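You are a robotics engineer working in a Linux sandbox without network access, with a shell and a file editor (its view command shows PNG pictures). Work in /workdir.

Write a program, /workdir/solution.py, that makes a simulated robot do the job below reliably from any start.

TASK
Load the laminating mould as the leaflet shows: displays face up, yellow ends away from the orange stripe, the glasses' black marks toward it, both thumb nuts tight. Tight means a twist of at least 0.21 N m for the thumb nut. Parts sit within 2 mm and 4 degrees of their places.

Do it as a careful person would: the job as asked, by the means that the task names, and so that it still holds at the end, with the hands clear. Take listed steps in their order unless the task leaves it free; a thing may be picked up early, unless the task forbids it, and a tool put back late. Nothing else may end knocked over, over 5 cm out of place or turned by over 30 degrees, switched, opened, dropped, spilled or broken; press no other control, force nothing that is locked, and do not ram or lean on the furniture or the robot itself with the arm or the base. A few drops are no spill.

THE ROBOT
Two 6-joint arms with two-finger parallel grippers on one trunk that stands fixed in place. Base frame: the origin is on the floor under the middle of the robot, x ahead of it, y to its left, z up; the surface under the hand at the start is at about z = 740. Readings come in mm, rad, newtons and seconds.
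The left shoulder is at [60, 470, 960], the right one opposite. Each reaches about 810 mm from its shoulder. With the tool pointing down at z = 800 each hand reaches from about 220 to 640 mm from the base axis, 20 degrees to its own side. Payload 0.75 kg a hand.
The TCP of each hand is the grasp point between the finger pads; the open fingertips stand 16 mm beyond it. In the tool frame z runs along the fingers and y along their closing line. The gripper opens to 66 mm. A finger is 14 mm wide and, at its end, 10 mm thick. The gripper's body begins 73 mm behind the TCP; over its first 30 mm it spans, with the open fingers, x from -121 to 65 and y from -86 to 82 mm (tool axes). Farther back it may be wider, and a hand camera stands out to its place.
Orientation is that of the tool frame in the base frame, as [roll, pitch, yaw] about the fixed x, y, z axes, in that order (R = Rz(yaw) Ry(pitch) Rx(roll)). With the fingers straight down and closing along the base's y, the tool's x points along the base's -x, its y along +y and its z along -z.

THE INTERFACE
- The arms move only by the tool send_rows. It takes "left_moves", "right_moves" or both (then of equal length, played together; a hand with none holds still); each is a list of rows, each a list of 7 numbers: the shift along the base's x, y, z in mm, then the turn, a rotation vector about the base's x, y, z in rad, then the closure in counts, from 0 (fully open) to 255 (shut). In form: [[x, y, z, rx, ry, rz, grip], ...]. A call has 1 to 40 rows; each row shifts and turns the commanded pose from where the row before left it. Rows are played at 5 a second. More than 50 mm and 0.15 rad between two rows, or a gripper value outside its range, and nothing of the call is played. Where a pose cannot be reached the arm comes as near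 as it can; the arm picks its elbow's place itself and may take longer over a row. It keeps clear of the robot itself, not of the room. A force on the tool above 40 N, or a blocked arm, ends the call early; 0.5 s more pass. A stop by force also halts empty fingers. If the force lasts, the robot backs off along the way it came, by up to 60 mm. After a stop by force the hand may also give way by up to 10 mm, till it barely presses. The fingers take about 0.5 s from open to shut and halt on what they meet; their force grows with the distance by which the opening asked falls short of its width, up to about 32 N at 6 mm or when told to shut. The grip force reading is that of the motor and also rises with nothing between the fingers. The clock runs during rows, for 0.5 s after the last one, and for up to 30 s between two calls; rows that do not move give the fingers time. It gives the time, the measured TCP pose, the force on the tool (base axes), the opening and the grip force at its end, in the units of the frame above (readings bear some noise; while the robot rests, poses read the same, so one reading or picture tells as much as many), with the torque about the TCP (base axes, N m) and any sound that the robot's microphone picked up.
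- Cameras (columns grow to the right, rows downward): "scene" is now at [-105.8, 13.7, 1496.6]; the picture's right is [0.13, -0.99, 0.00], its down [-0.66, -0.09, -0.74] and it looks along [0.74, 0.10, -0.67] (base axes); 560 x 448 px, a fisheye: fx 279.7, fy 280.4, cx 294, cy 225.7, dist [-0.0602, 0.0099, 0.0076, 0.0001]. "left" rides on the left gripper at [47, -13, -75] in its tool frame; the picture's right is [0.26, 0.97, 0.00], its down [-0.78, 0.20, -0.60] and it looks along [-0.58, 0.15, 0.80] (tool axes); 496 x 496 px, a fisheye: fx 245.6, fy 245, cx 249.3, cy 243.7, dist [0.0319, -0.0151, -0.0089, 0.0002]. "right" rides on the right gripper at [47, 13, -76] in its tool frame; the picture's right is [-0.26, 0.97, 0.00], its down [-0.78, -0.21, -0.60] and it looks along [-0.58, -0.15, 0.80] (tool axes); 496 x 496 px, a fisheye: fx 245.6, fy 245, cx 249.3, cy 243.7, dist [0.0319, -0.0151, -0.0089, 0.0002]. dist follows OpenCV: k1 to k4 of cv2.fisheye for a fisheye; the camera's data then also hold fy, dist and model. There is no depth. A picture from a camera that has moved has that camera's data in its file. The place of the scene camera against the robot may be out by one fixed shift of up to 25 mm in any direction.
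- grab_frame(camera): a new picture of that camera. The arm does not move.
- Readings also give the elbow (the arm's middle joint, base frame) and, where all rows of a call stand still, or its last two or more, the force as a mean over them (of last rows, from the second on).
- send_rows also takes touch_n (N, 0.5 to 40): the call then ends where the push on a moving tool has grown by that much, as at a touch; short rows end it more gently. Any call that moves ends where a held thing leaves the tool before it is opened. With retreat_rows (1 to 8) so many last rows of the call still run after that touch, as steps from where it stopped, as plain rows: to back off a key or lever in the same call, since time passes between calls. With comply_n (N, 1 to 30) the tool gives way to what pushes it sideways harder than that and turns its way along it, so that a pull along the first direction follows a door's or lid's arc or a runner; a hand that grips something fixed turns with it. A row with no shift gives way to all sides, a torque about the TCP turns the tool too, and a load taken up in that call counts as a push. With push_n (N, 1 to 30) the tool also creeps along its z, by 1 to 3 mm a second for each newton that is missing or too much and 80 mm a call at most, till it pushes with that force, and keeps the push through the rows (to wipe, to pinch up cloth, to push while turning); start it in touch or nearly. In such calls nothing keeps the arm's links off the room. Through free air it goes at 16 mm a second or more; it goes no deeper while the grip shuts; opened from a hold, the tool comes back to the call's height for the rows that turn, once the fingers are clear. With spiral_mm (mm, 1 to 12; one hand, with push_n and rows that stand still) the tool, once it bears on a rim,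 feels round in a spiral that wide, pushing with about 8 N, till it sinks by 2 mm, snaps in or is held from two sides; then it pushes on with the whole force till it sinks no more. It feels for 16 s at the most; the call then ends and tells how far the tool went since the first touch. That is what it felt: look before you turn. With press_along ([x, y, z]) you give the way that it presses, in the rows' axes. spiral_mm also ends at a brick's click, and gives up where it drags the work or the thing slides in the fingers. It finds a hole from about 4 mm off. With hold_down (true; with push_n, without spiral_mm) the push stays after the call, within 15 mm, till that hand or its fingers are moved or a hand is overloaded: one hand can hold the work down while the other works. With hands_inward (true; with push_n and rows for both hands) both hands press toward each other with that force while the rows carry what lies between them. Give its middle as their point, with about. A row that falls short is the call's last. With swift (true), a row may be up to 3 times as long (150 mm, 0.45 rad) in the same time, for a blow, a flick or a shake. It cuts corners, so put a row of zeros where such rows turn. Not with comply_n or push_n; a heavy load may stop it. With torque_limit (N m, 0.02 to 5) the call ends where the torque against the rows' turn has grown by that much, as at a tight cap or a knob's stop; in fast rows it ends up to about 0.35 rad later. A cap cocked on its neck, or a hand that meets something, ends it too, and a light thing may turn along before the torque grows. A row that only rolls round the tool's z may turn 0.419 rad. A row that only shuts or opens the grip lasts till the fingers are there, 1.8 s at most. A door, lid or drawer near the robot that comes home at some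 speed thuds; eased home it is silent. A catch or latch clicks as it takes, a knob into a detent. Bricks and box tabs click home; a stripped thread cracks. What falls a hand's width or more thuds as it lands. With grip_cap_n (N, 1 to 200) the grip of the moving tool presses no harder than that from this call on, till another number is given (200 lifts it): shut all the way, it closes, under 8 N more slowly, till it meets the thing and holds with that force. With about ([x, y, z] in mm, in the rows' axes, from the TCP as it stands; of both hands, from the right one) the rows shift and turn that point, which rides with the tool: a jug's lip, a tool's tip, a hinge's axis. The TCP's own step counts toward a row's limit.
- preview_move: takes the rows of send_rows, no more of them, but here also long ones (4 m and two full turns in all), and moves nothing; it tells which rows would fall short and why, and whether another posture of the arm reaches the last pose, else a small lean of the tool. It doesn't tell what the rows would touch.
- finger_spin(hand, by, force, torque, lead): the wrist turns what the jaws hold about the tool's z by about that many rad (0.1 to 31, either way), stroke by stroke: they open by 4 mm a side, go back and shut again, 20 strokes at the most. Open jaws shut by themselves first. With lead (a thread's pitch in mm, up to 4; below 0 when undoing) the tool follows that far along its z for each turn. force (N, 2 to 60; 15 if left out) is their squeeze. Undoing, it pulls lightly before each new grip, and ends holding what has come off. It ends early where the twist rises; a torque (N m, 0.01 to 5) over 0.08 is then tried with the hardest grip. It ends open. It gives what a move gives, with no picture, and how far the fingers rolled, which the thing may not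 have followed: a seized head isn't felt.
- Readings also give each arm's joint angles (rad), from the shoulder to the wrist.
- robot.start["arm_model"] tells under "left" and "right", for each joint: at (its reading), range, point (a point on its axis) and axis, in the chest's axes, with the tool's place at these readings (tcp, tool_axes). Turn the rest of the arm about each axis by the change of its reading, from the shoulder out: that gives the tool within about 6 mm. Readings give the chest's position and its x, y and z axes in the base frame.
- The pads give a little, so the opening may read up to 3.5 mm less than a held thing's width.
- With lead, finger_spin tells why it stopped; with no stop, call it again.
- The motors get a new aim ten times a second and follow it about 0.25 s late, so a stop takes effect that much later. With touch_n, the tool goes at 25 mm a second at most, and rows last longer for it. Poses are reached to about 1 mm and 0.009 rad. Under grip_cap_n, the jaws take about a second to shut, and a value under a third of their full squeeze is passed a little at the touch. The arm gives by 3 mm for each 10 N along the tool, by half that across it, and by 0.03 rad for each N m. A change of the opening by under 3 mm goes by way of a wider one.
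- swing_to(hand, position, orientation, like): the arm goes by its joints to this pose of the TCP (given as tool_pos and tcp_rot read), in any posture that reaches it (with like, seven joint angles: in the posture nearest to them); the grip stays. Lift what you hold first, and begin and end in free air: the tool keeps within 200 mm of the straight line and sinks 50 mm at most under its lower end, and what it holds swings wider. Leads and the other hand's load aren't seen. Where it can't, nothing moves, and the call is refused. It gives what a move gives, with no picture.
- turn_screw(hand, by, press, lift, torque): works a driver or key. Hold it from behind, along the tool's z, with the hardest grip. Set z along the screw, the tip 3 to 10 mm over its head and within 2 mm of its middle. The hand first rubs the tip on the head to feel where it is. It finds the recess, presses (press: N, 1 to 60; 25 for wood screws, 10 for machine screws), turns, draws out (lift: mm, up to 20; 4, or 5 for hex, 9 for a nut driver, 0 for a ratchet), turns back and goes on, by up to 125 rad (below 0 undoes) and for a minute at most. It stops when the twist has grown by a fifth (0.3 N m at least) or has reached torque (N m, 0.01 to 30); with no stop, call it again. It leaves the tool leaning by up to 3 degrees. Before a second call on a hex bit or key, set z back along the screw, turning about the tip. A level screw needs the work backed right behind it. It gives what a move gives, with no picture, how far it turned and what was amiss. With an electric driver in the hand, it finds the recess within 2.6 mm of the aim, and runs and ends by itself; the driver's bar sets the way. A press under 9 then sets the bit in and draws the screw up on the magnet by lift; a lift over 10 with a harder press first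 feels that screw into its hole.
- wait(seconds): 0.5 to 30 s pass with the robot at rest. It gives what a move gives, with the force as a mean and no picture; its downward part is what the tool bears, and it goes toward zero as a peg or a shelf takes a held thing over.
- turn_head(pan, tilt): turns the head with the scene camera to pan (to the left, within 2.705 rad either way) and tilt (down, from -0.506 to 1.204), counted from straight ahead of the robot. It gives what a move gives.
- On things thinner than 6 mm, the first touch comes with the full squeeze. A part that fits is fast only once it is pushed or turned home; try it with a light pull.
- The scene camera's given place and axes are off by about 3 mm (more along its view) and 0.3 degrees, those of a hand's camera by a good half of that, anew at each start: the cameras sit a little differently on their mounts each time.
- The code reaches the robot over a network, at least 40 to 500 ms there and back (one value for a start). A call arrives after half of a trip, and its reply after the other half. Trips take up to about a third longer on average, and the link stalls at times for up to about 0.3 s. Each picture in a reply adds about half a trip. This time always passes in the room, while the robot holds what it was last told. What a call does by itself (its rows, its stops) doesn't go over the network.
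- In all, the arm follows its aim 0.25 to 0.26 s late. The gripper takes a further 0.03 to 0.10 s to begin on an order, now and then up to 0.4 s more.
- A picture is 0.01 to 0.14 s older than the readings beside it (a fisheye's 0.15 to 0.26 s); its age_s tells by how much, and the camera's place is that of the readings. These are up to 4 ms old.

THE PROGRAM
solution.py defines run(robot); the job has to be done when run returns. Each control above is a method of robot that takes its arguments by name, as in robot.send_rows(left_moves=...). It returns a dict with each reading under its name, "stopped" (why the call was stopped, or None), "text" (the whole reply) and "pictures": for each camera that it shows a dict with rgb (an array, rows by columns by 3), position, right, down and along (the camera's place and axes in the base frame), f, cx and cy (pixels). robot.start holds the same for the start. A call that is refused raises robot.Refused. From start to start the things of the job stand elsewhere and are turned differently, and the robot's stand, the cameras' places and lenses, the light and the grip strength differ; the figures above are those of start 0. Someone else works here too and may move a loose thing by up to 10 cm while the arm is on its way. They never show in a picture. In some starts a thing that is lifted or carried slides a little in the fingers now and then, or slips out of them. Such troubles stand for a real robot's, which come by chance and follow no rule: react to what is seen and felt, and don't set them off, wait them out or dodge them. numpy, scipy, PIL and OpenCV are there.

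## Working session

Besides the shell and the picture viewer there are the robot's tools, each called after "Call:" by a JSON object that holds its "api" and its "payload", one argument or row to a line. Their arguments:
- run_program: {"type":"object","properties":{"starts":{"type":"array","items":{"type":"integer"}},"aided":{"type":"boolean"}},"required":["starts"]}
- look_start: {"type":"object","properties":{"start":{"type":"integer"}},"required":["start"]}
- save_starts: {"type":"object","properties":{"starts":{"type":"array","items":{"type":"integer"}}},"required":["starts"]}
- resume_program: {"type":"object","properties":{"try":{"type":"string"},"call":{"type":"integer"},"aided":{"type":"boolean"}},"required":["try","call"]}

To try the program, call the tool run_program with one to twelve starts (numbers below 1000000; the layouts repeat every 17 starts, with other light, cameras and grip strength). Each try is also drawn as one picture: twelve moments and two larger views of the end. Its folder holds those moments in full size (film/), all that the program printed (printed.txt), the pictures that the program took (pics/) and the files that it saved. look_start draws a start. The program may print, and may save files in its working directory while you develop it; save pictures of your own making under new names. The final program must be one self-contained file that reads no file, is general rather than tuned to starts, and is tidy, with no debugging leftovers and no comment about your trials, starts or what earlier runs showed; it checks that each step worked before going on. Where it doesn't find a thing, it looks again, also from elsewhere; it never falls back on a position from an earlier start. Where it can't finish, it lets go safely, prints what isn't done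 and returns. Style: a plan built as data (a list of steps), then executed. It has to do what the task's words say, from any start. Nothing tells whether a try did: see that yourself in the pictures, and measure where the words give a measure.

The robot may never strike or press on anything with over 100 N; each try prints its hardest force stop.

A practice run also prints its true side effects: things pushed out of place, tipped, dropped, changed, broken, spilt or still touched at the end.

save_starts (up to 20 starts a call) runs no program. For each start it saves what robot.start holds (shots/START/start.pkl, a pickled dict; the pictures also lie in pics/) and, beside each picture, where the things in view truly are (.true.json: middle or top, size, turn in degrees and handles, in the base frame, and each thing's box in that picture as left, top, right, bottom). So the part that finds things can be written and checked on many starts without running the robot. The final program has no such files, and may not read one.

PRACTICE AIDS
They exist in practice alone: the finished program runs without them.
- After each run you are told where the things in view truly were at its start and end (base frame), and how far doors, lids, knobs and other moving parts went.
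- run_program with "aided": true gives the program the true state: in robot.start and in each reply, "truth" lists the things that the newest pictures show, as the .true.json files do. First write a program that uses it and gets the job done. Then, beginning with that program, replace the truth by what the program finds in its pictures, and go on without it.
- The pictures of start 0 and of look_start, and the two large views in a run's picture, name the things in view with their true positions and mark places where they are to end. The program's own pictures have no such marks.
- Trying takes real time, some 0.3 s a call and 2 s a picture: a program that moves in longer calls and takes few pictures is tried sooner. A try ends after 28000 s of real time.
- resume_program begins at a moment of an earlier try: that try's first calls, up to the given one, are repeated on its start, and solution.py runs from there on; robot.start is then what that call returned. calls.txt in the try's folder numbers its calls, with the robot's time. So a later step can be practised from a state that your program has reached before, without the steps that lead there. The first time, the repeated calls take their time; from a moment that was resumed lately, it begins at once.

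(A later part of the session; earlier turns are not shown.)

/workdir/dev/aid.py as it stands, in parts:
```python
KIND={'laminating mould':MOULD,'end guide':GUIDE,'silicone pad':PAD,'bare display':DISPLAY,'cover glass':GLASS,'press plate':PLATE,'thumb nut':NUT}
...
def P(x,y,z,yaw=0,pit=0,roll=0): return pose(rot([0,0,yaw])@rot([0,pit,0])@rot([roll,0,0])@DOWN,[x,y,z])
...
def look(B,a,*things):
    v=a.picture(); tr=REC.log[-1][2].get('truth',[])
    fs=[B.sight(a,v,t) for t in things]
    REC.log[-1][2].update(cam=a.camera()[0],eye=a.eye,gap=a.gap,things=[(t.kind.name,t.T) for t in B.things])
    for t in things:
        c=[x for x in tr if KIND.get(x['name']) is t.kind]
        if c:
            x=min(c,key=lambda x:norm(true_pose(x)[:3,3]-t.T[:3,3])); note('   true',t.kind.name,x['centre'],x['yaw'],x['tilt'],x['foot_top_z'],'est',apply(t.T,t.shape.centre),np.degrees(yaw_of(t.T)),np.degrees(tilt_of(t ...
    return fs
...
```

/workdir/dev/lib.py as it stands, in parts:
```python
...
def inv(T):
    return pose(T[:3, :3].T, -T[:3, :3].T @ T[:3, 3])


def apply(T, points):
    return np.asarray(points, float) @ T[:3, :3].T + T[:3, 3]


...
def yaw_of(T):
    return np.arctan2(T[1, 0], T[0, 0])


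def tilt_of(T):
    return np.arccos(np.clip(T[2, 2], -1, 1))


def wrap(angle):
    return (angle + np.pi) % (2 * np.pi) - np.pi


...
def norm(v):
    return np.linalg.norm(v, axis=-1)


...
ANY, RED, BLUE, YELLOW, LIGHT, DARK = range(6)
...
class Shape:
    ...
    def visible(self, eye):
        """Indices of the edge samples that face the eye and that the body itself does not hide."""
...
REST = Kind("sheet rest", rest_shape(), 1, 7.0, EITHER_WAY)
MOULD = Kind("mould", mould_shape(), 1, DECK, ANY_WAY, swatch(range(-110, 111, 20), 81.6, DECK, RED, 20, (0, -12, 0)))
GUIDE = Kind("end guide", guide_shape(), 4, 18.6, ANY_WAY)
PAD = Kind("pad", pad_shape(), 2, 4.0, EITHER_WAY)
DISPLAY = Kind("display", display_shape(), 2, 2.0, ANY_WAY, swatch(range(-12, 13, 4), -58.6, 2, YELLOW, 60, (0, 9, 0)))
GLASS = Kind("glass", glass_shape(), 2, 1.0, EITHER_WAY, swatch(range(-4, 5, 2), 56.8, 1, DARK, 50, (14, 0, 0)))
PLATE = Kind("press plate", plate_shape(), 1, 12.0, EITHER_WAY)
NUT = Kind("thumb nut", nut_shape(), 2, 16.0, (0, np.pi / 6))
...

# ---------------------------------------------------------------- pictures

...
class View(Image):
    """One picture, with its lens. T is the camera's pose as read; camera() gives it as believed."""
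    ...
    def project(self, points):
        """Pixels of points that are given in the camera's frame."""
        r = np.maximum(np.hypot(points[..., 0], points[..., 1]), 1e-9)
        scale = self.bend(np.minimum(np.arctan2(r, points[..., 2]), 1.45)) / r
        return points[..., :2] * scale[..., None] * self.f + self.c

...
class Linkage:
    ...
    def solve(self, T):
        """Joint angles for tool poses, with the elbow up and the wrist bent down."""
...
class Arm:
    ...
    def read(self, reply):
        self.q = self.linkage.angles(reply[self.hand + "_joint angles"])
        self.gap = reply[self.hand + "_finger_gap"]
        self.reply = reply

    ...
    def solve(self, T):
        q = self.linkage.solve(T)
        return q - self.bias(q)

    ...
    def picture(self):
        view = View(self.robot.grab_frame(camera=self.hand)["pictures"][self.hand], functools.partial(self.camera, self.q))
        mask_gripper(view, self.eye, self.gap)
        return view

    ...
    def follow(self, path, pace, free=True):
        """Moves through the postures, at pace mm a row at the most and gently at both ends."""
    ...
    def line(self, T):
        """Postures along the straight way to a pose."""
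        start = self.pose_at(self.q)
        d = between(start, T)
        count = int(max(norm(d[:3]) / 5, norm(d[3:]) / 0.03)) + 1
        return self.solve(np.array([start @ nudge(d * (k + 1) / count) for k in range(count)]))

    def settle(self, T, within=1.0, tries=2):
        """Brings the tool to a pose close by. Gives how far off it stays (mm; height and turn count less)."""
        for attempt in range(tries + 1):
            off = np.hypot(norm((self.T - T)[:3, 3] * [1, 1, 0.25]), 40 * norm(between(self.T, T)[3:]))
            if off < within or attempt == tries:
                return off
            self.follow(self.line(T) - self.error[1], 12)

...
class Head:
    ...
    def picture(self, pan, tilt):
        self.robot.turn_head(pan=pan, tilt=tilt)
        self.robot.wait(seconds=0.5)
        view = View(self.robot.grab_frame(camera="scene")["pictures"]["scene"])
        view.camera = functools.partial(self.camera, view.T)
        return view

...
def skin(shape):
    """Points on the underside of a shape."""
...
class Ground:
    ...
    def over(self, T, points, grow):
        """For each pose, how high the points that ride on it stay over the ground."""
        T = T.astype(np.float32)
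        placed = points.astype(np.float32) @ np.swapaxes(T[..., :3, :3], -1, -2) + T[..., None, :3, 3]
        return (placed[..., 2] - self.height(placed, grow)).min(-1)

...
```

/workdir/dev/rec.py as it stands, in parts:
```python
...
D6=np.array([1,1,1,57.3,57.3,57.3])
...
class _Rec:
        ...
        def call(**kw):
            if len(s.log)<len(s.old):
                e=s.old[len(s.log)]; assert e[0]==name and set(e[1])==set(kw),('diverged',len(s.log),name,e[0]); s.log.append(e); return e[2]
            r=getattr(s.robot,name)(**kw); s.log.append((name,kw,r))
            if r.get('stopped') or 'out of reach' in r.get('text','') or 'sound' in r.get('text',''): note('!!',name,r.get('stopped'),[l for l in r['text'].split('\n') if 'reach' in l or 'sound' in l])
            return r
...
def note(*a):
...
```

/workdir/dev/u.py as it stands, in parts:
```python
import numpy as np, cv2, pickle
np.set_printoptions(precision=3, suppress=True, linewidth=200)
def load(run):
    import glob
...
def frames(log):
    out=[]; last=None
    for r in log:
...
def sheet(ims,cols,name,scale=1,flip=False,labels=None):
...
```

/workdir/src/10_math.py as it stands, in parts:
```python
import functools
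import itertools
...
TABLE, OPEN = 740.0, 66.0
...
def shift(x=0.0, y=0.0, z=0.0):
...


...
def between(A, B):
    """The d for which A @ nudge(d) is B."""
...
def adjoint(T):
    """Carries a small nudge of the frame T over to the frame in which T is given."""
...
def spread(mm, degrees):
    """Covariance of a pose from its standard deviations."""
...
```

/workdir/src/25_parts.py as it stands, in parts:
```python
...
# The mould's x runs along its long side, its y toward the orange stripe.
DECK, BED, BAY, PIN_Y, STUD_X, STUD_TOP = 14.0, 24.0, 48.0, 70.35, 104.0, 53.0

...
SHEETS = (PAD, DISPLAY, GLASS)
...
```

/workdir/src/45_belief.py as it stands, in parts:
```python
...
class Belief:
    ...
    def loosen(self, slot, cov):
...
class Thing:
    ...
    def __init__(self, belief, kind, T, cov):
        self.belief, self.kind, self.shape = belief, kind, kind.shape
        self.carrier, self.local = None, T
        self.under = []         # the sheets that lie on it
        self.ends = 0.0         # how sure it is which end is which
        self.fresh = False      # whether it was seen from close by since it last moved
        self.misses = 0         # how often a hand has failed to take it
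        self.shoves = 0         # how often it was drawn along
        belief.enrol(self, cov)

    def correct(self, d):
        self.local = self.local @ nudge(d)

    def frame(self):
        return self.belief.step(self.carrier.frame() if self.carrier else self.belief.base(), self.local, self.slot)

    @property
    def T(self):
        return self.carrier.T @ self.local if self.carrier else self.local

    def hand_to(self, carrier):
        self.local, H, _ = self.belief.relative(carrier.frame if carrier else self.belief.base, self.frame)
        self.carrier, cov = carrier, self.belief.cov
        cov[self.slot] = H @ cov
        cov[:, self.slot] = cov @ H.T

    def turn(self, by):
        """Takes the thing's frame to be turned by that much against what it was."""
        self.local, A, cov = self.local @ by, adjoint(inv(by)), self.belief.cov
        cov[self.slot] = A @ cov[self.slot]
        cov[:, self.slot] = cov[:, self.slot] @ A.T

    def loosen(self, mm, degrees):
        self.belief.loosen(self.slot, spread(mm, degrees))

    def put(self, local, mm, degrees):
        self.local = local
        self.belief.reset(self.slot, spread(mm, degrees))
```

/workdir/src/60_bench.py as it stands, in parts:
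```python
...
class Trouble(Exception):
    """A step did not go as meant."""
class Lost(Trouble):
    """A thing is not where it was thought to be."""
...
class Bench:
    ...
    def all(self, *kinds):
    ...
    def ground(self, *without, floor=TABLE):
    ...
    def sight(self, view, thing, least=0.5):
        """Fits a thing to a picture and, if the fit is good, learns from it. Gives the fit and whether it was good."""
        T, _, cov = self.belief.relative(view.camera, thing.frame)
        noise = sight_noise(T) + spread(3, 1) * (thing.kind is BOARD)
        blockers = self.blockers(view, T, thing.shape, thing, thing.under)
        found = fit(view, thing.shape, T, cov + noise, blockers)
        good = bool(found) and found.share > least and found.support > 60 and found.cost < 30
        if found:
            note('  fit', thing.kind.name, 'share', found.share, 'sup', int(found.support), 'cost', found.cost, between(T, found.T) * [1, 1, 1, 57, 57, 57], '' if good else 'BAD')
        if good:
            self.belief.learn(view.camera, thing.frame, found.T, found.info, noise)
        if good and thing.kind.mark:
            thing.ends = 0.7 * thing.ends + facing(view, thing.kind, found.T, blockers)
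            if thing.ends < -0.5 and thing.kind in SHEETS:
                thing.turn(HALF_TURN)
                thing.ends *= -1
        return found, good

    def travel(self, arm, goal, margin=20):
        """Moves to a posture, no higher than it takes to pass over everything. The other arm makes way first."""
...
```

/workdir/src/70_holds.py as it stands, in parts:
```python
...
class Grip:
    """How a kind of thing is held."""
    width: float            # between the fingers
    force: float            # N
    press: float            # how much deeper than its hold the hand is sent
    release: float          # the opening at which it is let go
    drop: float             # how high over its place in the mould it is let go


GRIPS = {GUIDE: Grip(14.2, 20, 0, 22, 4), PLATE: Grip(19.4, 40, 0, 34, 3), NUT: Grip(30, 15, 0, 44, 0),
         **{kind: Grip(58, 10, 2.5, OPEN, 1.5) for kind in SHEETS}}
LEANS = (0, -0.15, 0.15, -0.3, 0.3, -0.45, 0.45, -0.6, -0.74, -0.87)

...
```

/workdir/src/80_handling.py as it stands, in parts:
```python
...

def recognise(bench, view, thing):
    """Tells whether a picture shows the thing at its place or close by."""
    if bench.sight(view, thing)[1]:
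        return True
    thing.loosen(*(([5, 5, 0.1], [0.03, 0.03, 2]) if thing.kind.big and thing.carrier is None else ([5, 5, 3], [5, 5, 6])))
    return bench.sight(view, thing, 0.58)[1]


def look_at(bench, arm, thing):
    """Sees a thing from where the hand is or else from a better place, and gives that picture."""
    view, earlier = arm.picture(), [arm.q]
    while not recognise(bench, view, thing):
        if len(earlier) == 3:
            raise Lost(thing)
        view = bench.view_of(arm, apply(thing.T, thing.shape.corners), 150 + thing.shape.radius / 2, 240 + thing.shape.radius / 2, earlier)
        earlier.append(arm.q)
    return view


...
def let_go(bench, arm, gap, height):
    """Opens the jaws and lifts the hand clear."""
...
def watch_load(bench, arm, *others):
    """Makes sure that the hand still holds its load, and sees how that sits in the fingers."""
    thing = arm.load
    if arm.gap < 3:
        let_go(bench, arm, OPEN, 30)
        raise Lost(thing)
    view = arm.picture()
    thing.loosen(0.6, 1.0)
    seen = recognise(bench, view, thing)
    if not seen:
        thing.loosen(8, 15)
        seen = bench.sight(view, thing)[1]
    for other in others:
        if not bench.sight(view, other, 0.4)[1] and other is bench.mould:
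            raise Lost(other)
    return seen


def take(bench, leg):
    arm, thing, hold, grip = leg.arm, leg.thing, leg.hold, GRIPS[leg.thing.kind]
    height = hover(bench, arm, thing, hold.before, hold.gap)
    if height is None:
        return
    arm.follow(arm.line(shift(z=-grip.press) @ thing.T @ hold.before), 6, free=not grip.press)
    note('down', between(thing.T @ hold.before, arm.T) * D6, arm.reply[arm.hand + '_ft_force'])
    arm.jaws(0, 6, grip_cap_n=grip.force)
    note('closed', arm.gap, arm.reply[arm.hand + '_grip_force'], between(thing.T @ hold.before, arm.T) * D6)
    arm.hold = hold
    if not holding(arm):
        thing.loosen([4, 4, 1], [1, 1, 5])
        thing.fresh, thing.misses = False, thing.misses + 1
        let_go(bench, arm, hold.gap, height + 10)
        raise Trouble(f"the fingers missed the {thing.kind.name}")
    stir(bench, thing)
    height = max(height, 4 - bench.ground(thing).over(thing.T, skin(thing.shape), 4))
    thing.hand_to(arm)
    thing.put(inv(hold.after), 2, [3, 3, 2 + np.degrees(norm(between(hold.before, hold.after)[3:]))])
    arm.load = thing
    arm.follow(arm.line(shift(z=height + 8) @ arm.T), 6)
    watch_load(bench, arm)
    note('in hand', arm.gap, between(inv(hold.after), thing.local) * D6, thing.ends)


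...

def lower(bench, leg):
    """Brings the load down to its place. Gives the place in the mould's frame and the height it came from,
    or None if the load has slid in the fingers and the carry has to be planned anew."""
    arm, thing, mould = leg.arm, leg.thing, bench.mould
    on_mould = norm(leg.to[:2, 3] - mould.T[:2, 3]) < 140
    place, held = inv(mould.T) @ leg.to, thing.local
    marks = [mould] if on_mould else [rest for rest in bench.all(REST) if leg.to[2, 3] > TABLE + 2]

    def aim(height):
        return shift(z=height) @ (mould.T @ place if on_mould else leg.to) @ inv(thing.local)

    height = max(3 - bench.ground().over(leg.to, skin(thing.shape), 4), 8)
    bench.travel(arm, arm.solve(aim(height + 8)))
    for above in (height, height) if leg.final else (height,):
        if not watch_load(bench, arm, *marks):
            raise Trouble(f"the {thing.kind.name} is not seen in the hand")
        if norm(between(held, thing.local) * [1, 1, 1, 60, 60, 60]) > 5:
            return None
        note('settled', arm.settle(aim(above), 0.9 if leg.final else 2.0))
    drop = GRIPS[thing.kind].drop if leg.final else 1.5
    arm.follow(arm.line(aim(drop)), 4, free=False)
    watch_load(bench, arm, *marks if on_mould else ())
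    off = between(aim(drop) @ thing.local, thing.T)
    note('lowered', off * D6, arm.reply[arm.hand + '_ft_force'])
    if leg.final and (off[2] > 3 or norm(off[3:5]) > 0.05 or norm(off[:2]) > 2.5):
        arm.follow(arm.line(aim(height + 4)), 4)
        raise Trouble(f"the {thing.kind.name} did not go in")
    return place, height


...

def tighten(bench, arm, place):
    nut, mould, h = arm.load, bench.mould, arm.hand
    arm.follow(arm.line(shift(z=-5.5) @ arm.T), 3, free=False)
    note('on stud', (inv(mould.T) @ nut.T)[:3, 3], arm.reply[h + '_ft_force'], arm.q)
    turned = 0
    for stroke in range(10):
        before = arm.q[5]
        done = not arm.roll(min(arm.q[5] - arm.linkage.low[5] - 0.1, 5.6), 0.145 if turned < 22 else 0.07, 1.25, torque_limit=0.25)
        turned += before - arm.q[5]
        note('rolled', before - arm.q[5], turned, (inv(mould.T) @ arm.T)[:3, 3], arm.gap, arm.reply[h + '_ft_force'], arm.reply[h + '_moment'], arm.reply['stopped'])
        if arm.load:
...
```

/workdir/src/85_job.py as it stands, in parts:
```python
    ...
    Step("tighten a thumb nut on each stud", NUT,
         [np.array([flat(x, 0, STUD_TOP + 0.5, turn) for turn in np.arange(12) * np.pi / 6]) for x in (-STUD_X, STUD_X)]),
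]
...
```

```bash
cd /workdir/dev && cat > v2.py <<'E'
"""v2.py run:call[,call..] ... [raw] [big] [z=x0,y0,size]: pictures with believed things"""
from ba import *
import sys
KN={k.name:k for k in (MOULD,REST,GUIDE,PLATE,NUT,PAD,DISPLAY,GLASS)}
a=sys.argv[1:]; ims=[]; lab=[]; z=[tuple(map(int,x[2:].split(','))) for x in a if x.startswith('z=')]
x0,y0,size=z[0] if z else (48,40,400); s=470/size*(2 if 'big' in a else 1)
for spec in [x for x in a if ':' in x]:
    run,calls=spec.split(':'); L=pickle.load(open(f'../runs/{run.replace("_","_start")}/log.pkl','rb')); cs=[]
    for x in calls.split(','):
        lo,hi=map(int,x.split('-')) if '-' in x else (int(x),int(x))
        cs+=[i for i in range(lo,min(hi+1,len(L))) if L[i][0]=='grab_frame']
    for i in cs:
        n,kw,r=L[i]; v=View(r['pictures'][kw['camera']])
        im=cv2.resize(v.rgb,None,fx=s,fy=s,interpolation=cv2.INTER_CUBIC)
        for j,(k,T) in enumerate(r.get('things',[]) if 'raw' not in a else []):
            T=inv(r['cam'])@T; S=KN[k].shape; P=apply(T,S.points[S.visible(inv(T)[:3,3])])
            for u in (v.project(P[P[:,2]>5])+0.5)*s-0.5: cv2.circle(im,(int(round(u[0])),int(round(u[1]))),0,((255,0,255),(0,255,0),(0,200,255))[min(j,1+j%2)],-1)
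        ims.append(im[int(y0*s):int((y0+size)*s),int(x0*s):int((x0+size)*s)]); lab.append(f'{run}:{i}')
sheet(ims,min(len(ims),2 if 'big' in a else 4),'a',labels=lab)
E
python v2.py 015_9:149,151 015_14:119,146 015_1:203,129 015_14:82 015_1:84 z=98,60,300
```

```text
(no output)
```

View /workdir/pics/a.png

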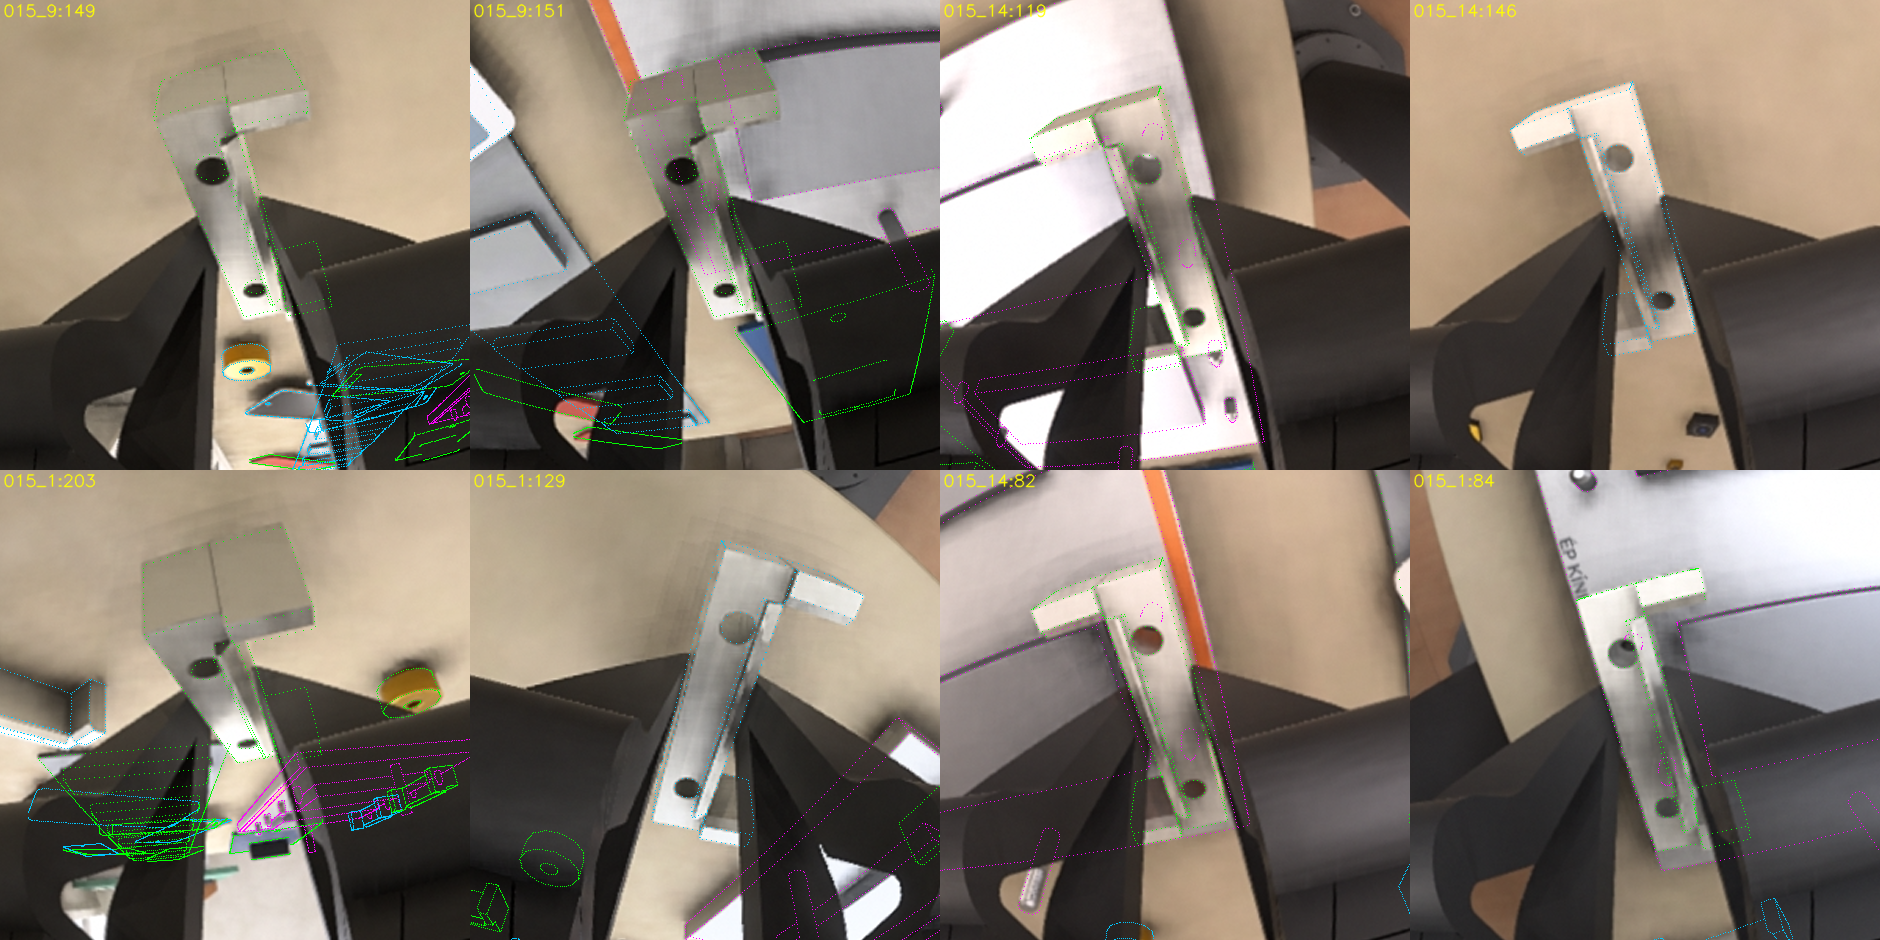

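```bash
cd /workdir/dev && cat > cmp.py <<'E'
"""cmp.py run lo hi kind: believed against true pose of the thing of that kind nearest the camera"""
import pickle,sys
from lib import *
exec(open('aid.py').read().split('def P(')[0])
np.set_printoptions(precision=1,suppress=True,linewidth=200)
L=pickle.load(open(f'../runs/{sys.argv[1].replace("_","_start")}/log.pkl','rb'))
for i in range(int(sys.argv[2]),min(int(sys.argv[3])+1,len(L))):
    n,kw,r=L[i]
    if 'things' not in r: continue
    k=[k for k in KIND.values() if sys.argv[4] in k.name][0]
    T=min((T for nm,T in r['things'] if nm==k.name),key=lambda T:norm(T[:3,3]-apply(r['cam'],[0,0,90])))
    c=apply(T,k.shape.centre); tr=[t for t in r['truth'] if KIND.get(t['name']) is k]
    if tr:
        t=min(tr,key=lambda t:norm(c-t['centre']))
        print(i,'est',c,'err',c-t['centre'],'yaw err %.1f'%np.degrees(wrap(2*(yaw_of(T)-np.radians(t['yaw'])))/2),'tilt est %.1f true %d'%(np.degrees(tilt_of(T)),t['tilt']),'foot',t['foot_top_z'][0]-740)
E
python cmp.py 015_14 72 150 guide; echo; python cmp.py 015_1 75 195 guide
```

```text
74 est [ 460.7 -294.2  778.4] err [-2.3 -3.2  0.4] yaw err -0.4 tilt est 0.3 true 0 foot 27.0
76 est [ 430.5 -123.7  789.9] err [-1.5 -3.7 -0.1] yaw err -0.9 tilt est 0.2 true 0 foot 39.0
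79 est [ 431.9 -124.6  780.8] err [-2.1 -3.6 -0.2] yaw err -0.3 tilt est 0.4 true 0 foot 30.0
82 est [ 431.4 -124.2  775.5] err [-1.6 -4.2 -0.5] yaw err -0.3 tilt est 0.3 true 0 foot 25.0
85 est [ 430.9 -124.9  787.5] err [-2.1 -3.9 -0.5] yaw err -0.2 tilt est 0.4 true 0 foot 36.0
88 est [ 431.7 -124.7  779.5] err [-1.3 -2.7 -0.5] yaw err -0.2 tilt est 0.6 true 0 foot 28.0
91 est [ 430.1 -125.6  768.8] err [-1.9 -3.6 -0.2] yaw err -0.1 tilt est 0.7 true 1 foot 18.0
95 est [ 430.3 -125.2  765.5] err [-1.7 -3.2  0.5] yaw err -0.1 tilt est 1.8 true 0 foot 14.0
97 est [ 305.9 -412.2  750.9] err [-4.1 -2.2 -0.1] yaw err -0.6 tilt est 0.0 true 0 foot 0.0
100 est [ 305.9 -412.3  751. ] err [-4.1 -2.3 -0. ] yaw err -0.7 tilt est 0.0 true 0 foot 0.0
107 est [ 309.7 -409.6  782.4] err [-5.3 -1.6 -0.6] yaw err -1.0 tilt est 5.1 true 0 foot 31.0
110 est [ 304.5 -124.5  789.1] err [-0.5 -1.5 -0.9] yaw err -0.2 tilt est 1.0 true 5 foot 38.0
113 est [ 303.1 -125.3  779.5] err [-0.9 -2.3 -1.5] yaw err -0.9 tilt est 0.4 true 4 foot 28.0
116 est [ 304.9 -123.4  767.8] err [-1.1 -1.4 -1.2] yaw err -0.2 tilt est 3.2 true 4 foot 17.0
119 est [ 303.6 -125.3  787.6] err [-1.4 -2.3 -1.4] yaw err -0.0 tilt est 0.5 true 1 foot 37.0
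121 est [ 304.2 -124.9  788.6] err [-0.8 -1.9 -0.4] yaw err -0.1 tilt est 0.3 true 1 foot 38.0
123 est [ 304.4 -124.3  788.3] err [-0.6 -2.3 -1.7] yaw err -0.1 tilt est 0.2 true 1 foot 38.0
125 est [ 304.9 -123.5  789. ] err [-0.1 -1.5 -1. ] yaw err -0.1 tilt est 0.3 true 1 foot 39.0
127 est [ 303.3 -125.2  786.5] err [-0.7 -2.2 -1.5] yaw err 0.0 tilt est 3.0 true 1 foot 36.0
130 est [ 304.7 -122.2  781.3] err [-0.3 -2.2 -1.7] yaw err -0.1 tilt est 0.2 true 4 foot 31.0
133 est [ 305.4 -123.5  769.5] err [-0.6 -1.5 -1.5] yaw err 0.1 tilt est 1.0 true 3 foot 19.0
137 est [ 304.9 -124.1  764. ] err [-1.1 -2.1 -1. ] yaw err -0.4 tilt est 0.3 true 0 foot 14.0
139 est [ 429.1 -391.   751. ] err [-2.9 -3.   0. ] yaw err -0.5 tilt est 0.0 true 0 foot 0.0
141 est [ 429.1 -391.1  751.1] err [-2.9 -3.1  0.1] yaw err -0.6 tilt est 0.0 true 0 foot 0.0
146 est [ 429.5 -390.3  773.2] err [-3.5 -2.3  1.2] yaw err -0.9 tilt est 0.4 true 0 foot 21.0
148 est [304.7 -28.8 786.3] err [ 0.7 -1.8 -1.7] yaw err -0.7 tilt est 3.9 true 0 foot 37.0

77 est [ 368.1 -130.3  775.8] err [ 2.1 -0.3 -1.2] yaw err -0.2 tilt est 0.6 true 0 foot 26.0
79 est [316.1  85.8 785.1] err [ 2.1 -0.2 -0.9] yaw err 0.1 tilt est 0.5 true 0 foot 34.0
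82 est [315.4  87.1 782.8] err [ 2.4  0.1 -0.2] yaw err 0.2 tilt est 0.1 true 0 foot 32.0
84 est [316.2  89.3 776.9] err [ 2.2 -0.7 -0.1] yaw err 0.0 tilt est 1.4 true 1 foot 26.0
87 est [317.6  85.6 785.4] err [ 2.6 -0.4 -0.6] yaw err 0.0 tilt est 1.8 true 2 foot 35.0
90 est [314.5  85.9 780.7] err [ 1.5 -0.1 -0.3] yaw err 0.2 tilt est 0.3 true 0 foot 30.0
94 est [316.5  88.1 775.6] err [ 2.5  0.1 -0.4] yaw err -0.2 tilt est 2.9 true 1 foot 25.0
97 est [316.9  86.5 788.3] err [ 1.9 -0.5 -0.7] yaw err 0.0 tilt est 0.9 true 3 foot 37.0
100 est [317.   86.6 784.5] err [ 2.  -0.4 -1.5] yaw err 0.2 tilt est 1.4 true 4 foot 34.0
104 est [318.4  88.1 777.3] err [ 2.4  0.1 -0.7] yaw err -0.1 tilt est 3.0 true 3 foot 26.0
107 est [315.7  86.2 786.9] err [ 2.7 -0.8 -0.1] yaw err 0.2 tilt est 0.8 true 1 foot 36.0
110 est [315.4  87.4 781.2] err [ 2.4 -0.6  0.2] yaw err 0.1 tilt est 0.2 true 0 foot 30.0
112 est [315.8  86.9 767.9] err [ 2.8 -0.1 -0.1] yaw err -0.7 tilt est 0.2 true 0 foot 17.0
116 est [315.3  86.8 764.5] err [ 2.3 -0.2 -0.5] yaw err -0.8 tilt est 1.3 true 0 foot 14.0
119 est [310.9 -54.8 751. ] err [ 1.9  0.2 -0. ] yaw err -0.5 tilt est 0.0 true 0 foot 0.0
122 est [311.1 -54.8 751.1] err [2.1 0.2 0.1] yaw err -0.5 tilt est 0.0 true 0 foot 0.0
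129 est [309.8 -50.6 775.9] err [ 1.8 -0.6  0.9] yaw err -0.6 tilt est 0.4 true 1 foot 24.0
131 est [301.5 -30.4 764.2] err [ 2.5 -0.4  1.2] yaw err -0.3 tilt est 0.8 true 1 foot 12.0
134 est [302.4 -33.1 752.3] err [ 2.4 -0.1  0.3] yaw err -0.6 tilt est 0.4 true 1 foot 0.0
138 est [301.8 -33.  751.5] err [ 1.8 -0.   0.5] yaw err -0.5 tilt est 3.4 true 0 foot 0.0
140 est [301.9 -33.3 751.9] err [ 1.9 -0.3  0.9] yaw err -0.4 tilt est 2.6 true 0 foot 0.0
142 est [301.7 -33.8 752. ] err [ 1.7 -0.8  1. ] yaw err -0.4 tilt est 2.1 true 0 foot 0.0
149 est [302.2 -35.1 782.8] err [ 2.2 -0.1  1.8] yaw err -0.7 tilt est 1.2 true 1 foot 29.0
152 est [314.4 183.7 785.7] err [ 2.4 -0.3 -0.3] yaw err -0.4 tilt est 1.9 true 2 foot 34.0
155 est [316.3 182.3 780.6] err [3.3 0.3 0.6] yaw err -1.0 tilt est 0.6 true 1 foot 29.0
158 est [314.7 183.9 766.8] err [ 2.7  0.9 -1.2] yaw err -0.9 tilt est 3.6 true 0 foot 17.0
161 est [316.6 182.3 789.1] err [ 2.6  0.3 -0.9] yaw err -0.8 tilt est 2.4 true 4 foot 37.0
164 est [314.8 182.4 782.1] err [2.8 0.4 0.1] yaw err -1.2 tilt est 0.4 true 4 foot 28.0
166 est [315.2 180.6 777. ] err [ 2.2 -0.4 -0. ] yaw err -0.5 tilt est 0.4 true 1 foot 26.0
169 est [316.3 181.7 789.2] err [ 2.3 -0.3 -0.8] yaw err -0.8 tilt est 0.6 true 0 foot 38.0
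171 est [315.2 182.8 778.2] err [ 2.2 -0.2 -0.8] yaw err -1.0 tilt est 0.4 true 1 foot 27.0
173 est [315.  183.1 767.3] err [ 2.   0.1 -0.7] yaw err -1.0 tilt est 3.4 true 1 foot 17.0
176 est [316.  183.1 788.7] err [ 2.   0.1 -0.3] yaw err -0.7 tilt est 2.5 true 3 foot 37.0
179 est [316.5 181.7 781.3] err [ 2.5 -0.3  0.3] yaw err -0.9 tilt est 1.0 true 1 foot 30.0
182 est [316.9 181.7 776. ] err [ 2.9 -0.3 -1. ] yaw err -0.4 tilt est 0.3 true 1 foot 25.0
185 est [316.  183.4 787.3] err [ 3.  -0.6 -0.7] yaw err -0.9 tilt est 0.3 true 1 foot 36.0
187 est [315.1 182.5 780.1] err [ 2.1 -0.5 -0.9] yaw err -0.1 tilt est 0.3 true 1 foot 29.0
189 est [314.7 183.3 768.5] err [ 2.7  0.3 -0.5] yaw err -1.0 tilt est 0.3 true 1 foot 17.0
193 est [314.7 183.  764.3] err [ 2.7  0.  -0.7] yaw err -0.7 tilt est 1.4 true 0 foot 14.0
```

```bash
cd /workdir && python - <<'E'
def sub(p,a,b,n=1):
    s=open(p).read(); assert a in s,(p,a); open(p,'w').write(s.replace(a,b) if n==0 else s.replace(a,b,n))
sub('src/10_math.py',"import functools","import copy\nimport functools")
sub('src/25_parts.py','''    @property
    def big(self):
        return self.shape.radius > 100
''','''    @property
    def big(self):
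        return self.shape.radius > 100

    @functools.cached_property
    def tracked(self):
        """The shape by which a thing is followed once it is found. A white one may be darker than what is behind it."""
        shape = copy.copy(self.shape)
        shape.cue = np.where((shape.cue == LIGHT) & (self is GUIDE), ANY, shape.cue)
        return shape
''')
sub('src/25_parts.py',"STUD_X, STUD_TOP = 14.0, 24.0, 48.0, 70.35, 104.0, 53.0","STUD_X, THREAD = 14.0, 24.0, 48.0, 70.35, 104.0, 49.0")
sub('src/85_job.py',"STUD_TOP + 0.5","THREAD")
sub('src/45_belief.py',"belief, kind, kind.shape","belief, kind, kind.tracked")
sub('src/45_belief.py','''    def loosen(self, mm, degrees):
        self.belief.loosen(self.slot, spread(mm, degrees))
''','''    def loosen(self, mm, degrees):
        """Adds doubt along the thing's axes, or along the tool's if a hand holds it."""
        A = adjoint(inv(self.local)) if isinstance(self.carrier, Arm) else np.eye(6)
        self.belief.loosen(self.slot, A @ spread(mm, degrees) @ A.T)
''')
sub('src/70_holds.py','''    drop: float             # how high over its place in the mould it is let go


GRIPS = {GUIDE: Grip(14.2, 20, 0, 22, 4), PLATE: Grip(19.4, 40, 0, 34, 3), NUT: Grip(30, 15, 0, 44, 0),
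         **{kind: Grip(58, 10, 2.5, OPEN, 1.5) for kind in SHEETS}}
''','''    drop: float             # how high over its place in the mould it is let go, to slide home on the pins or guides


GRIPS = {GUIDE: Grip(14.2, 20, 0, 22, 10), PLATE: Grip(19.4, 40, 0, 34, 2), NUT: Grip(30, 15, 0, 44, 0),
         PAD: Grip(58, 10, 2.5, OPEN, 8), DISPLAY: Grip(58, 10, 2.5, OPEN, 5), GLASS: Grip(58, 10, 2.5, OPEN, 3.5)}
''')
s=open('src/80_handling.py').read()
a=s.index("def recognise"); b=s.index("def look_at")
s=s[:a]+'''def recognise(bench, view, thing, least=0.5):
    """Tells whether a picture shows the thing at its place or close by."""
    if bench.sight(view, thing, least)[1]:
        return True
    if thing.carrier in bench.arms:
        thing.loosen([8, 1, 8], [3, 12, 3])
    else:
        thing.loosen(*(([5, 5, 0.1], [0.03, 0.03, 2]) if thing.kind.big and thing.carrier is None else ([5, 5, 3], [5, 5, 6])))
    return bench.sight(view, thing, least + 0.08)[1]


'''+s[b:]
a=s.index("    view = arm.picture()\n    thing.loosen(0.6, 1.0)"); b=s.index("def take")
s=s[:a]+'''    view = arm.picture()
    thing.loosen([0.7, 0.1, 0.7], [0.4 if thing.kind in SHEETS else 0.1, 1.2, 0.1])
    seen = recognise(bench, view, thing, 0.38)
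    for other in others:
        if not (recognise(bench, view, other, 0.4) if other is bench.mould else bench.sight(view, other, 0.4)) :
            raise Lost(other)
    return seen


'''+s[b:]
s=s.replace('''    thing.put(inv(hold.after), 2, [3, 3, 2 + np.degrees(norm(between(hold.before, hold.after)[3:]))])
''','''    thing.put(inv(hold.after), 0.1, 0.1)
    thing.loosen([2 + 10 * norm(between(hold.before, hold.after)[3:]), 0.5, 2], [2.5, 3, 1.5] if thing.kind in SHEETS else [0.5, 3, 0.5])
''')
a=s.index("def lower"); b=s.index("def tighten")
s=s[:a]+'''def misplaced(thing, T):
    """How far the underside of a thing is from the pose T, at the worst: to the side, and in height."""
    under = skin(thing.shape)
    off = apply(inv(T) @ thing.T, under) - under
    note('off', between(T, thing.T) * D6, norm(off[:, :2]).max(), off[:, 2].min(), off[:, 2].max())
    return norm(off[:, :2]).max(), np.abs(off[:, 2]).max()


def lower(bench, leg):
    """Brings the load down to where it can be let go. Gives its place, in the mould's frame,
    or None if the load has slid in the fingers and the carry has to be planned anew."""
    arm, thing, mould = leg.arm, leg.thing, bench.mould
    on_mould = norm(leg.to[:2, 3] - mould.T[:2, 3]) < 140
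    place, held = inv(mould.T) @ leg.to, thing.local
    marks = [mould] if on_mould else [rest for rest in bench.all(REST) if leg.to[2, 3] > TABLE + 2]

    def aim(height):
        return shift(z=height) @ (mould.T @ place if on_mould else leg.to) @ inv(thing.local)

    def steady():
        if not watch_load(bench, arm, *marks):
            raise Trouble(f"the {thing.kind.name} is not seen in the hand")
        return norm(between(held, thing.local) * [1, 1, 1, 60, 60, 60]) < 7

    height = max(4 - bench.ground().over(leg.to, skin(thing.shape), 4), 8)
    drop = GRIPS[thing.kind].drop if leg.final else 1.5
    bench.travel(arm, arm.solve(aim(height + 4)))
    if not steady():
        return None
    for _ in range(6):
        note('settled', arm.settle(aim(height), 1.0 if leg.final else 2.5))
        arm.follow(arm.line(aim(drop)), 4, free=False)
        still = steady()
        aside, above = misplaced(thing, aim(drop) @ thing.local)
        note('lowered', arm.reply[arm.hand + '_ft_force'])
        if not leg.final or aside < 1.9 + 1.5 * (thing.kind in (PLATE, NUT)) and above < 4.5:
            return place
        arm.follow(arm.line(aim(height + 2)), 4)
        if not still:
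            return None
    raise Trouble(f"the {thing.kind.name} did not go in")


def put(bench, leg):
    arm, thing, grip = leg.arm, leg.thing, GRIPS[leg.thing.kind]
    place = lower(bench, leg)
    if place is None:
        return
    if leg.final and thing.kind is NUT:
        tighten(bench, arm, place)
    let_go(bench, arm, min(grip.release - grip.width + arm.hold.width, OPEN), 50)
    if leg.final:
        thing.hand_to(bench.mould)
        thing.put(place, [1.5, 1.5, 2], [1.5, 1.5, 2])
        thing.hand_to(None)
    else:
        thing.put(leg.to, *(([2, 2, 1], [1.5, 1.5, 3]) if thing.kind in SHEETS else ([2, 2, 0.3], [0.3, 0.3, 3])))
    thing.misses = thing.shoves = 0
    view = look_at(bench, arm, thing)
    if leg.final:
        bench.sight(view, bench.mould, 0.4)
        aside, above = misplaced(thing, bench.mould.T @ place)
        if (aside > 2.2 or above > 2.8) and thing.kind is not NUT:
            raise Trouble(f"the {thing.kind.name} is not seated")
        thing.hand_to(bench.mould)
        thing.put(place, 0.4, 0.4)


'''+s[b:]
s=s.replace("arm.follow(arm.line(shift(z=-5.5) @ arm.T), 3, free=False)","arm.follow(arm.line(shift(z=-2) @ arm.T), 3, free=False)")
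open('src/80_handling.py','w').write(s)
sub('src/60_bench.py',"found.cost < 30","found.cost < 45")
E
python dev/build.py dev/rec.py
```

```text
(no output)
```

Call:
{"api": "run_program", "payload": {
  "starts": [9,11,14,1],
  "aided": true
}}

```text
start 9: the program ran to its end; ended at 1299 s after 522 calls; force stops 0; side effects: none; picture: runs/016_start9/film.png
truly, at the start (base frame, mm): laminating mould middle [330.0, 25.0, 766.0], turned -90.0 degrees; end guide middle [356.0, -130.0, 751.0], turned -167.0 degrees; end guide middle [614.0, -266.0, 751.0], turned -65.0 degrees; end guide middle [332.0, -204.0, 751.0], turned -34.0 degrees; end guide middle [488.0, -180.0, 751.0], turned -103.0 degrees; silicone pad middle [587.0, 439.0, 744.0], turned -142.0 degrees; silicone pad middle [588.0, 271.0, 751.0], turned -126.0 degrees; bare display middle [499.0, -49.0, 754.0], turned 75.0 degrees; bare display middle [571.0, -7.0, 752.0], turned -124.0 degrees; cover glass middle [521.0, -61.0, 752.0], turned -122.0 degrees; cover glass middle [519.0, 30.0, 754.0], turned 99.0 degrees; press plate middle [331.0, 316.0, 759.0], turned -81.0 degrees; thumb nut middle [627.0, -115.0, 748.0], turned 129.0 degrees; thumb nut middle [398.0, -309.0, 748.0], turned 85.0 degrees; sheet rest middle [522.0, 148.0, 745.0], turned -92.0 degrees; battery cell middle [295.0, -405.0, 743.0], turned -84.0 degrees
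truly, at the end (base frame, mm): laminating mould middle [324.0, 28.0, 766.0], turned -87.0 degrees; end guide middle [259.0, 72.0, 765.0], turned 92.0 degrees; end guide middle [385.0, 79.0, 765.0], turned -87.0 degrees; end guide middle [263.0, -23.0, 765.0], turned 93.0 degrees; end guide middle [390.0, -17.0, 765.0], turned -87.0 degrees; press plate middle [325.0, 29.0, 790.0], turned 93.0 degrees; thumb nut middle [319.0, 132.0, 789.0], turned 156.0 degrees; thumb nut middle [329.0, -76.0, 789.0], turned 27.0 degrees; battery cell middle [295.0, -470.0, 743.0], turned -90.0 degrees; earpiece middle [375.0, -470.0, 743.0], turned -96.0 degrees; battery cell middle [295.0, -405.0, 743.0], turned -84.0 degrees; front camera middle [455.0, -470.0, 743.0], turned -90.0 degrees; main board middle [385.0, -405.0, 743.0], turned -90.0 degrees; wide camera middle [455.0, -415.0, 744.0], turned -90.0 degrees; parts rest middle [535.0, -600.0, 745.0], turned -90.0 degrees; zoom camera middle [455.0, -365.0, 744.0], turned -90.0 degrees

start 11: the program ran to its end; ended at 469 s after 210 calls; force stops 0; side effects: wm glass is still touched; picture: runs/016_start11/film.png
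truly, at the start (base frame, mm): laminating mould middle [366.0, 38.0, 766.0], turned -90.0 degrees; end guide middle [628.0, -338.0, 751.0], turned -59.0 degrees; end guide middle [492.0, -167.0, 751.0], turned 108.0 degrees; end guide middle [398.0, -281.0, 751.0], turned 117.0 degrees; end guide middle [301.0, -269.0, 751.0], turned -1.0 degrees; silicone pad middle [648.0, 418.0, 748.0], turned -92.0 degrees; silicone pad middle [618.0, 283.0, 752.0], turned 101.0 degrees; bare display middle [580.0, -46.0, 752.0], turned -4.0 degrees; bare display middle [515.0, 151.0, 752.0], turned -174.0 degrees; cover glass middle [646.0, 224.0, 750.0], turned 92.0 degrees; cover glass middle [610.0, 36.0, 751.0], turned 97.0 degrees; press plate middle [395.0, 299.0, 759.0], turned -88.0 degrees; thumb nut middle [683.0, -178.0, 748.0], turned -105.0 degrees; thumb nut middle [329.0, -162.0, 748.0], turned -158.0 degrees; sheet rest middle [563.0, 150.0, 745.0], turned -90.0 degrees; battery cell middle [345.0, -405.0, 743.0], turned -84.0 degrees
truly, at the end (base frame, mm): laminating mould middle [366.0, 38.0, 766.0], turned -90.0 degrees; end guide middle [303.0, 86.0, 765.0], turned 91.0 degrees; end guide middle [430.0, -10.0, 765.0], turned -89.0 degrees; end guide middle [430.0, 87.0, 765.0], turned -90.0 degrees; end guide middle [303.0, -10.0, 765.0], turned 91.0 degrees; silicone pad middle [366.0, 87.0, 766.0], turned -90.0 degrees; silicone pad middle [618.0, 284.0, 752.0], turned 100.0 degrees; bare display middle [580.0, -46.0, 752.0], turned -4.0 degrees; bare display middle [515.0, 151.0, 752.0], turned -174.0 degrees; cover glass middle [567.0, 382.0, 760.0], turned 77.0 degrees; cover glass middle [610.0, 36.0, 751.0], turned 97.0 degrees; press plate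 middle [395.0, 299.0, 759.0], turned -88.0 degrees; thumb nut middle [683.0, -178.0, 748.0], turned -105.0 degrees; thumb nut middle [329.0, -162.0, 748.0], turned -158.0 degrees; sheet rest middle [563.0, 150.0, 745.0], turned -90.0 degrees; battery cell middle [345.0, -470.0, 743.0], turned -90.0 degrees
Traceback (most recent call last):
  File "solution.py", line 2258, in run
    try: _run(REC)
         ~~~~^^^^^
  File "solution.py", line 2215, in run
    carry_out(bench, left[0])
    ~~~~~~~~~^^^^^^^^^^^^^^^^
  File "solution.py", line 2197, in carry_out
    advance(bench, thing, place)
    ~~~~~~~^^^^^^^^^^^^^^^^^^^^^
  File "solution.py", line 2170, in advance
    put(bench, move)
    ~~~^^^^^^^^^^^^^
  File "solution.py", line 2050, in put
    place = lower(bench, leg)
  File "solution.py", line 2030, in lower
    drop = GRIPS[thing.kind].drop if leg.final else 1.5
                                     ^^^^^^^^^
AttributeError: 'Shove' object has no attribute 'final'

start 14: the program ran to its end; ended at 1092 s after 491 calls; force stops 0; side effects: none; picture: runs/016_start14/film.png
truly, at the start (base frame, mm): laminating mould middle [369.0, -74.0, 766.0], turned -90.0 degrees; end guide middle [310.0, -410.0, 751.0], turned -123.0 degrees; end guide middle [432.0, -388.0, 751.0], turned -61.0 degrees; end guide middle [463.0, -290.0, 751.0], turned 28.0 degrees; end guide middle [580.0, -288.0, 751.0], turned -8.0 degrees; silicone pad middle [535.0, 256.0, 753.0], turned -85.0 degrees; silicone pad middle [626.0, 196.0, 749.0], turned 153.0 degrees; bare display middle [632.0, 63.0, 749.0], turned -100.0 degrees; bare display middle [573.0, -78.0, 753.0], turned 29.0 degrees; cover glass middle [636.0, -402.0, 741.0], turned -155.0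 degrees; cover glass middle [570.0, -142.0, 752.0], turned 30.0 degrees; press plate middle [353.0, 202.0, 759.0], turned -89.0 degrees; thumb nut middle [717.0, -263.0, 748.0], turned -143.0 degrees; thumb nut middle [367.0, -287.0, 748.0], turned -49.0 degrees; zoom camera middle [505.0, -465.0, 744.0], turned -90.0 degrees; sheet rest middle [561.0, 32.0, 745.0], turned -83.0 degrees
truly, at the end (base frame, mm): laminating mould middle [369.0, -74.0, 766.0], turned -90.0 degrees; end guide middle [305.0, -122.0, 765.0], turned 91.0 degrees; end guide middle [305.0, -26.0, 765.0], turned 90.0 degrees; end guide middle [433.0, -121.0, 765.0], turned -90.0 degrees; end guide middle [432.0, -25.0, 765.0], turned -89.0 degrees; cover glass middle [369.0, -26.0, 771.0], turned -90.0 degrees; press plate middle [368.0, -73.0, 790.0], turned 90.0 degrees; thumb nut middle [398.0, -155.0, 795.0], turned 48.0 degrees; battery cell middle [345.0, -570.0, 743.0], turned -90.0 degrees; battery cell middle [345.0, -505.0, 743.0], turned -84.0 degrees; main board middle [435.0, -505.0, 743.0], turned -90.0 degrees; copper shield lid middle [585.0, -642.0, 753.0], turned -90.0 degrees; parts rest middle [585.0, -700.0, 745.0], turned -90.0 degrees
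Stopped: a thumb nut is not to be found. Not done: tighten a thumb nut on each stud

start 1: the program ran to its end; ended at 692 s after 325 calls; force stops 0; side effects: none; picture: runs/016_start1/film.png
truly, at the start (base frame, mm): laminating mould middle [376.0, 135.0, 766.0], turned -90.0 degrees; end guide middle [367.0, -129.0, 751.0], turned 163.0 degrees; end guide middle [309.0, -55.0, 751.0], turned -164.0 degrees; end guide middle [606.0, -86.0, 751.0], turned -44.0 degrees; end guide middle [524.0, -125.0, 751.0], turned -67.0 degrees; silicone pad middle [537.0, 432.0, 753.0], turned 161.0 degrees; silicone pad middle [587.0, 86.0, 752.0], turned 63.0 degrees; bare display middle [661.0, 383.0, 741.0], turned -176.0 degrees; bare display middle [533.0, 211.0, 754.0], turned -27.0 degrees; cover glass middle [634.0, 354.0, 749.0], turned -68.0 degrees; cover glass middle [551.0, 183.0, 752.0], turned 81.0 degrees; press plate middle [381.0, 405.0, 759.0], turned -82.0 degrees; thumb nut middle [627.0, -163.0, 748.0], turned 90.0 degrees; thumb nut middle [431.0, -72.0, 748.0], turned -176.0 degrees; sheet rest middle [563.0, 250.0, 745.0], turned -90.0 degrees; battery cell middle [345.0, -305.0, 743.0], turned -84.0 degrees
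truly, at the end (base frame, mm): laminating mould middle [376.0, 135.0, 766.0], turned -90.0 degrees; end guide middle [313.0, 87.0, 765.0], turned 90.0 degrees; end guide middle [312.0, 183.0, 765.0], turned 90.0 degrees; end guide middle [439.0, 184.0, 765.0], turned -90.0 degrees; end guide middle [440.0, 88.0, 765.0], turned -90.0 degrees; silicone pad middle [376.0, 183.0, 766.0], turned 90.0 degrees; bare display middle [654.0, 372.0, 741.0], turned -171.0 degrees; bare display middle [376.0, 87.0, 769.0], turned -90.0 degrees; cover glass middle [555.0, 429.0, 752.0], turned 4.0 degrees; cover glass middle [551.0, 183.0, 751.0], turned 81.0 degrees; press plate middle [381.0, 405.0, 759.0], turned -82.0 degrees; thumb nut middle [627.0, -163.0, 748.0], turned 90.0 degrees; thumb nut middle [431.0, -72.0, 748.0], turned -176.0 degrees; battery cell middle [345.0, -370.0, 743.0], turned -90.0 degrees; earpiece middle [425.0, -370.0, 743.0], turned -96.0 degrees; battery cell middle [345.0, -305.0, 743.0], turned -84.0 degrees
Stopped: no hand gets at the display. Not done: lay the displays on the pads, yellow ends away from the stripe; lay the glasses on the displays, black marks toward the stripe; set the press plate over the studs; tighten a thumb nut on each stud
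```

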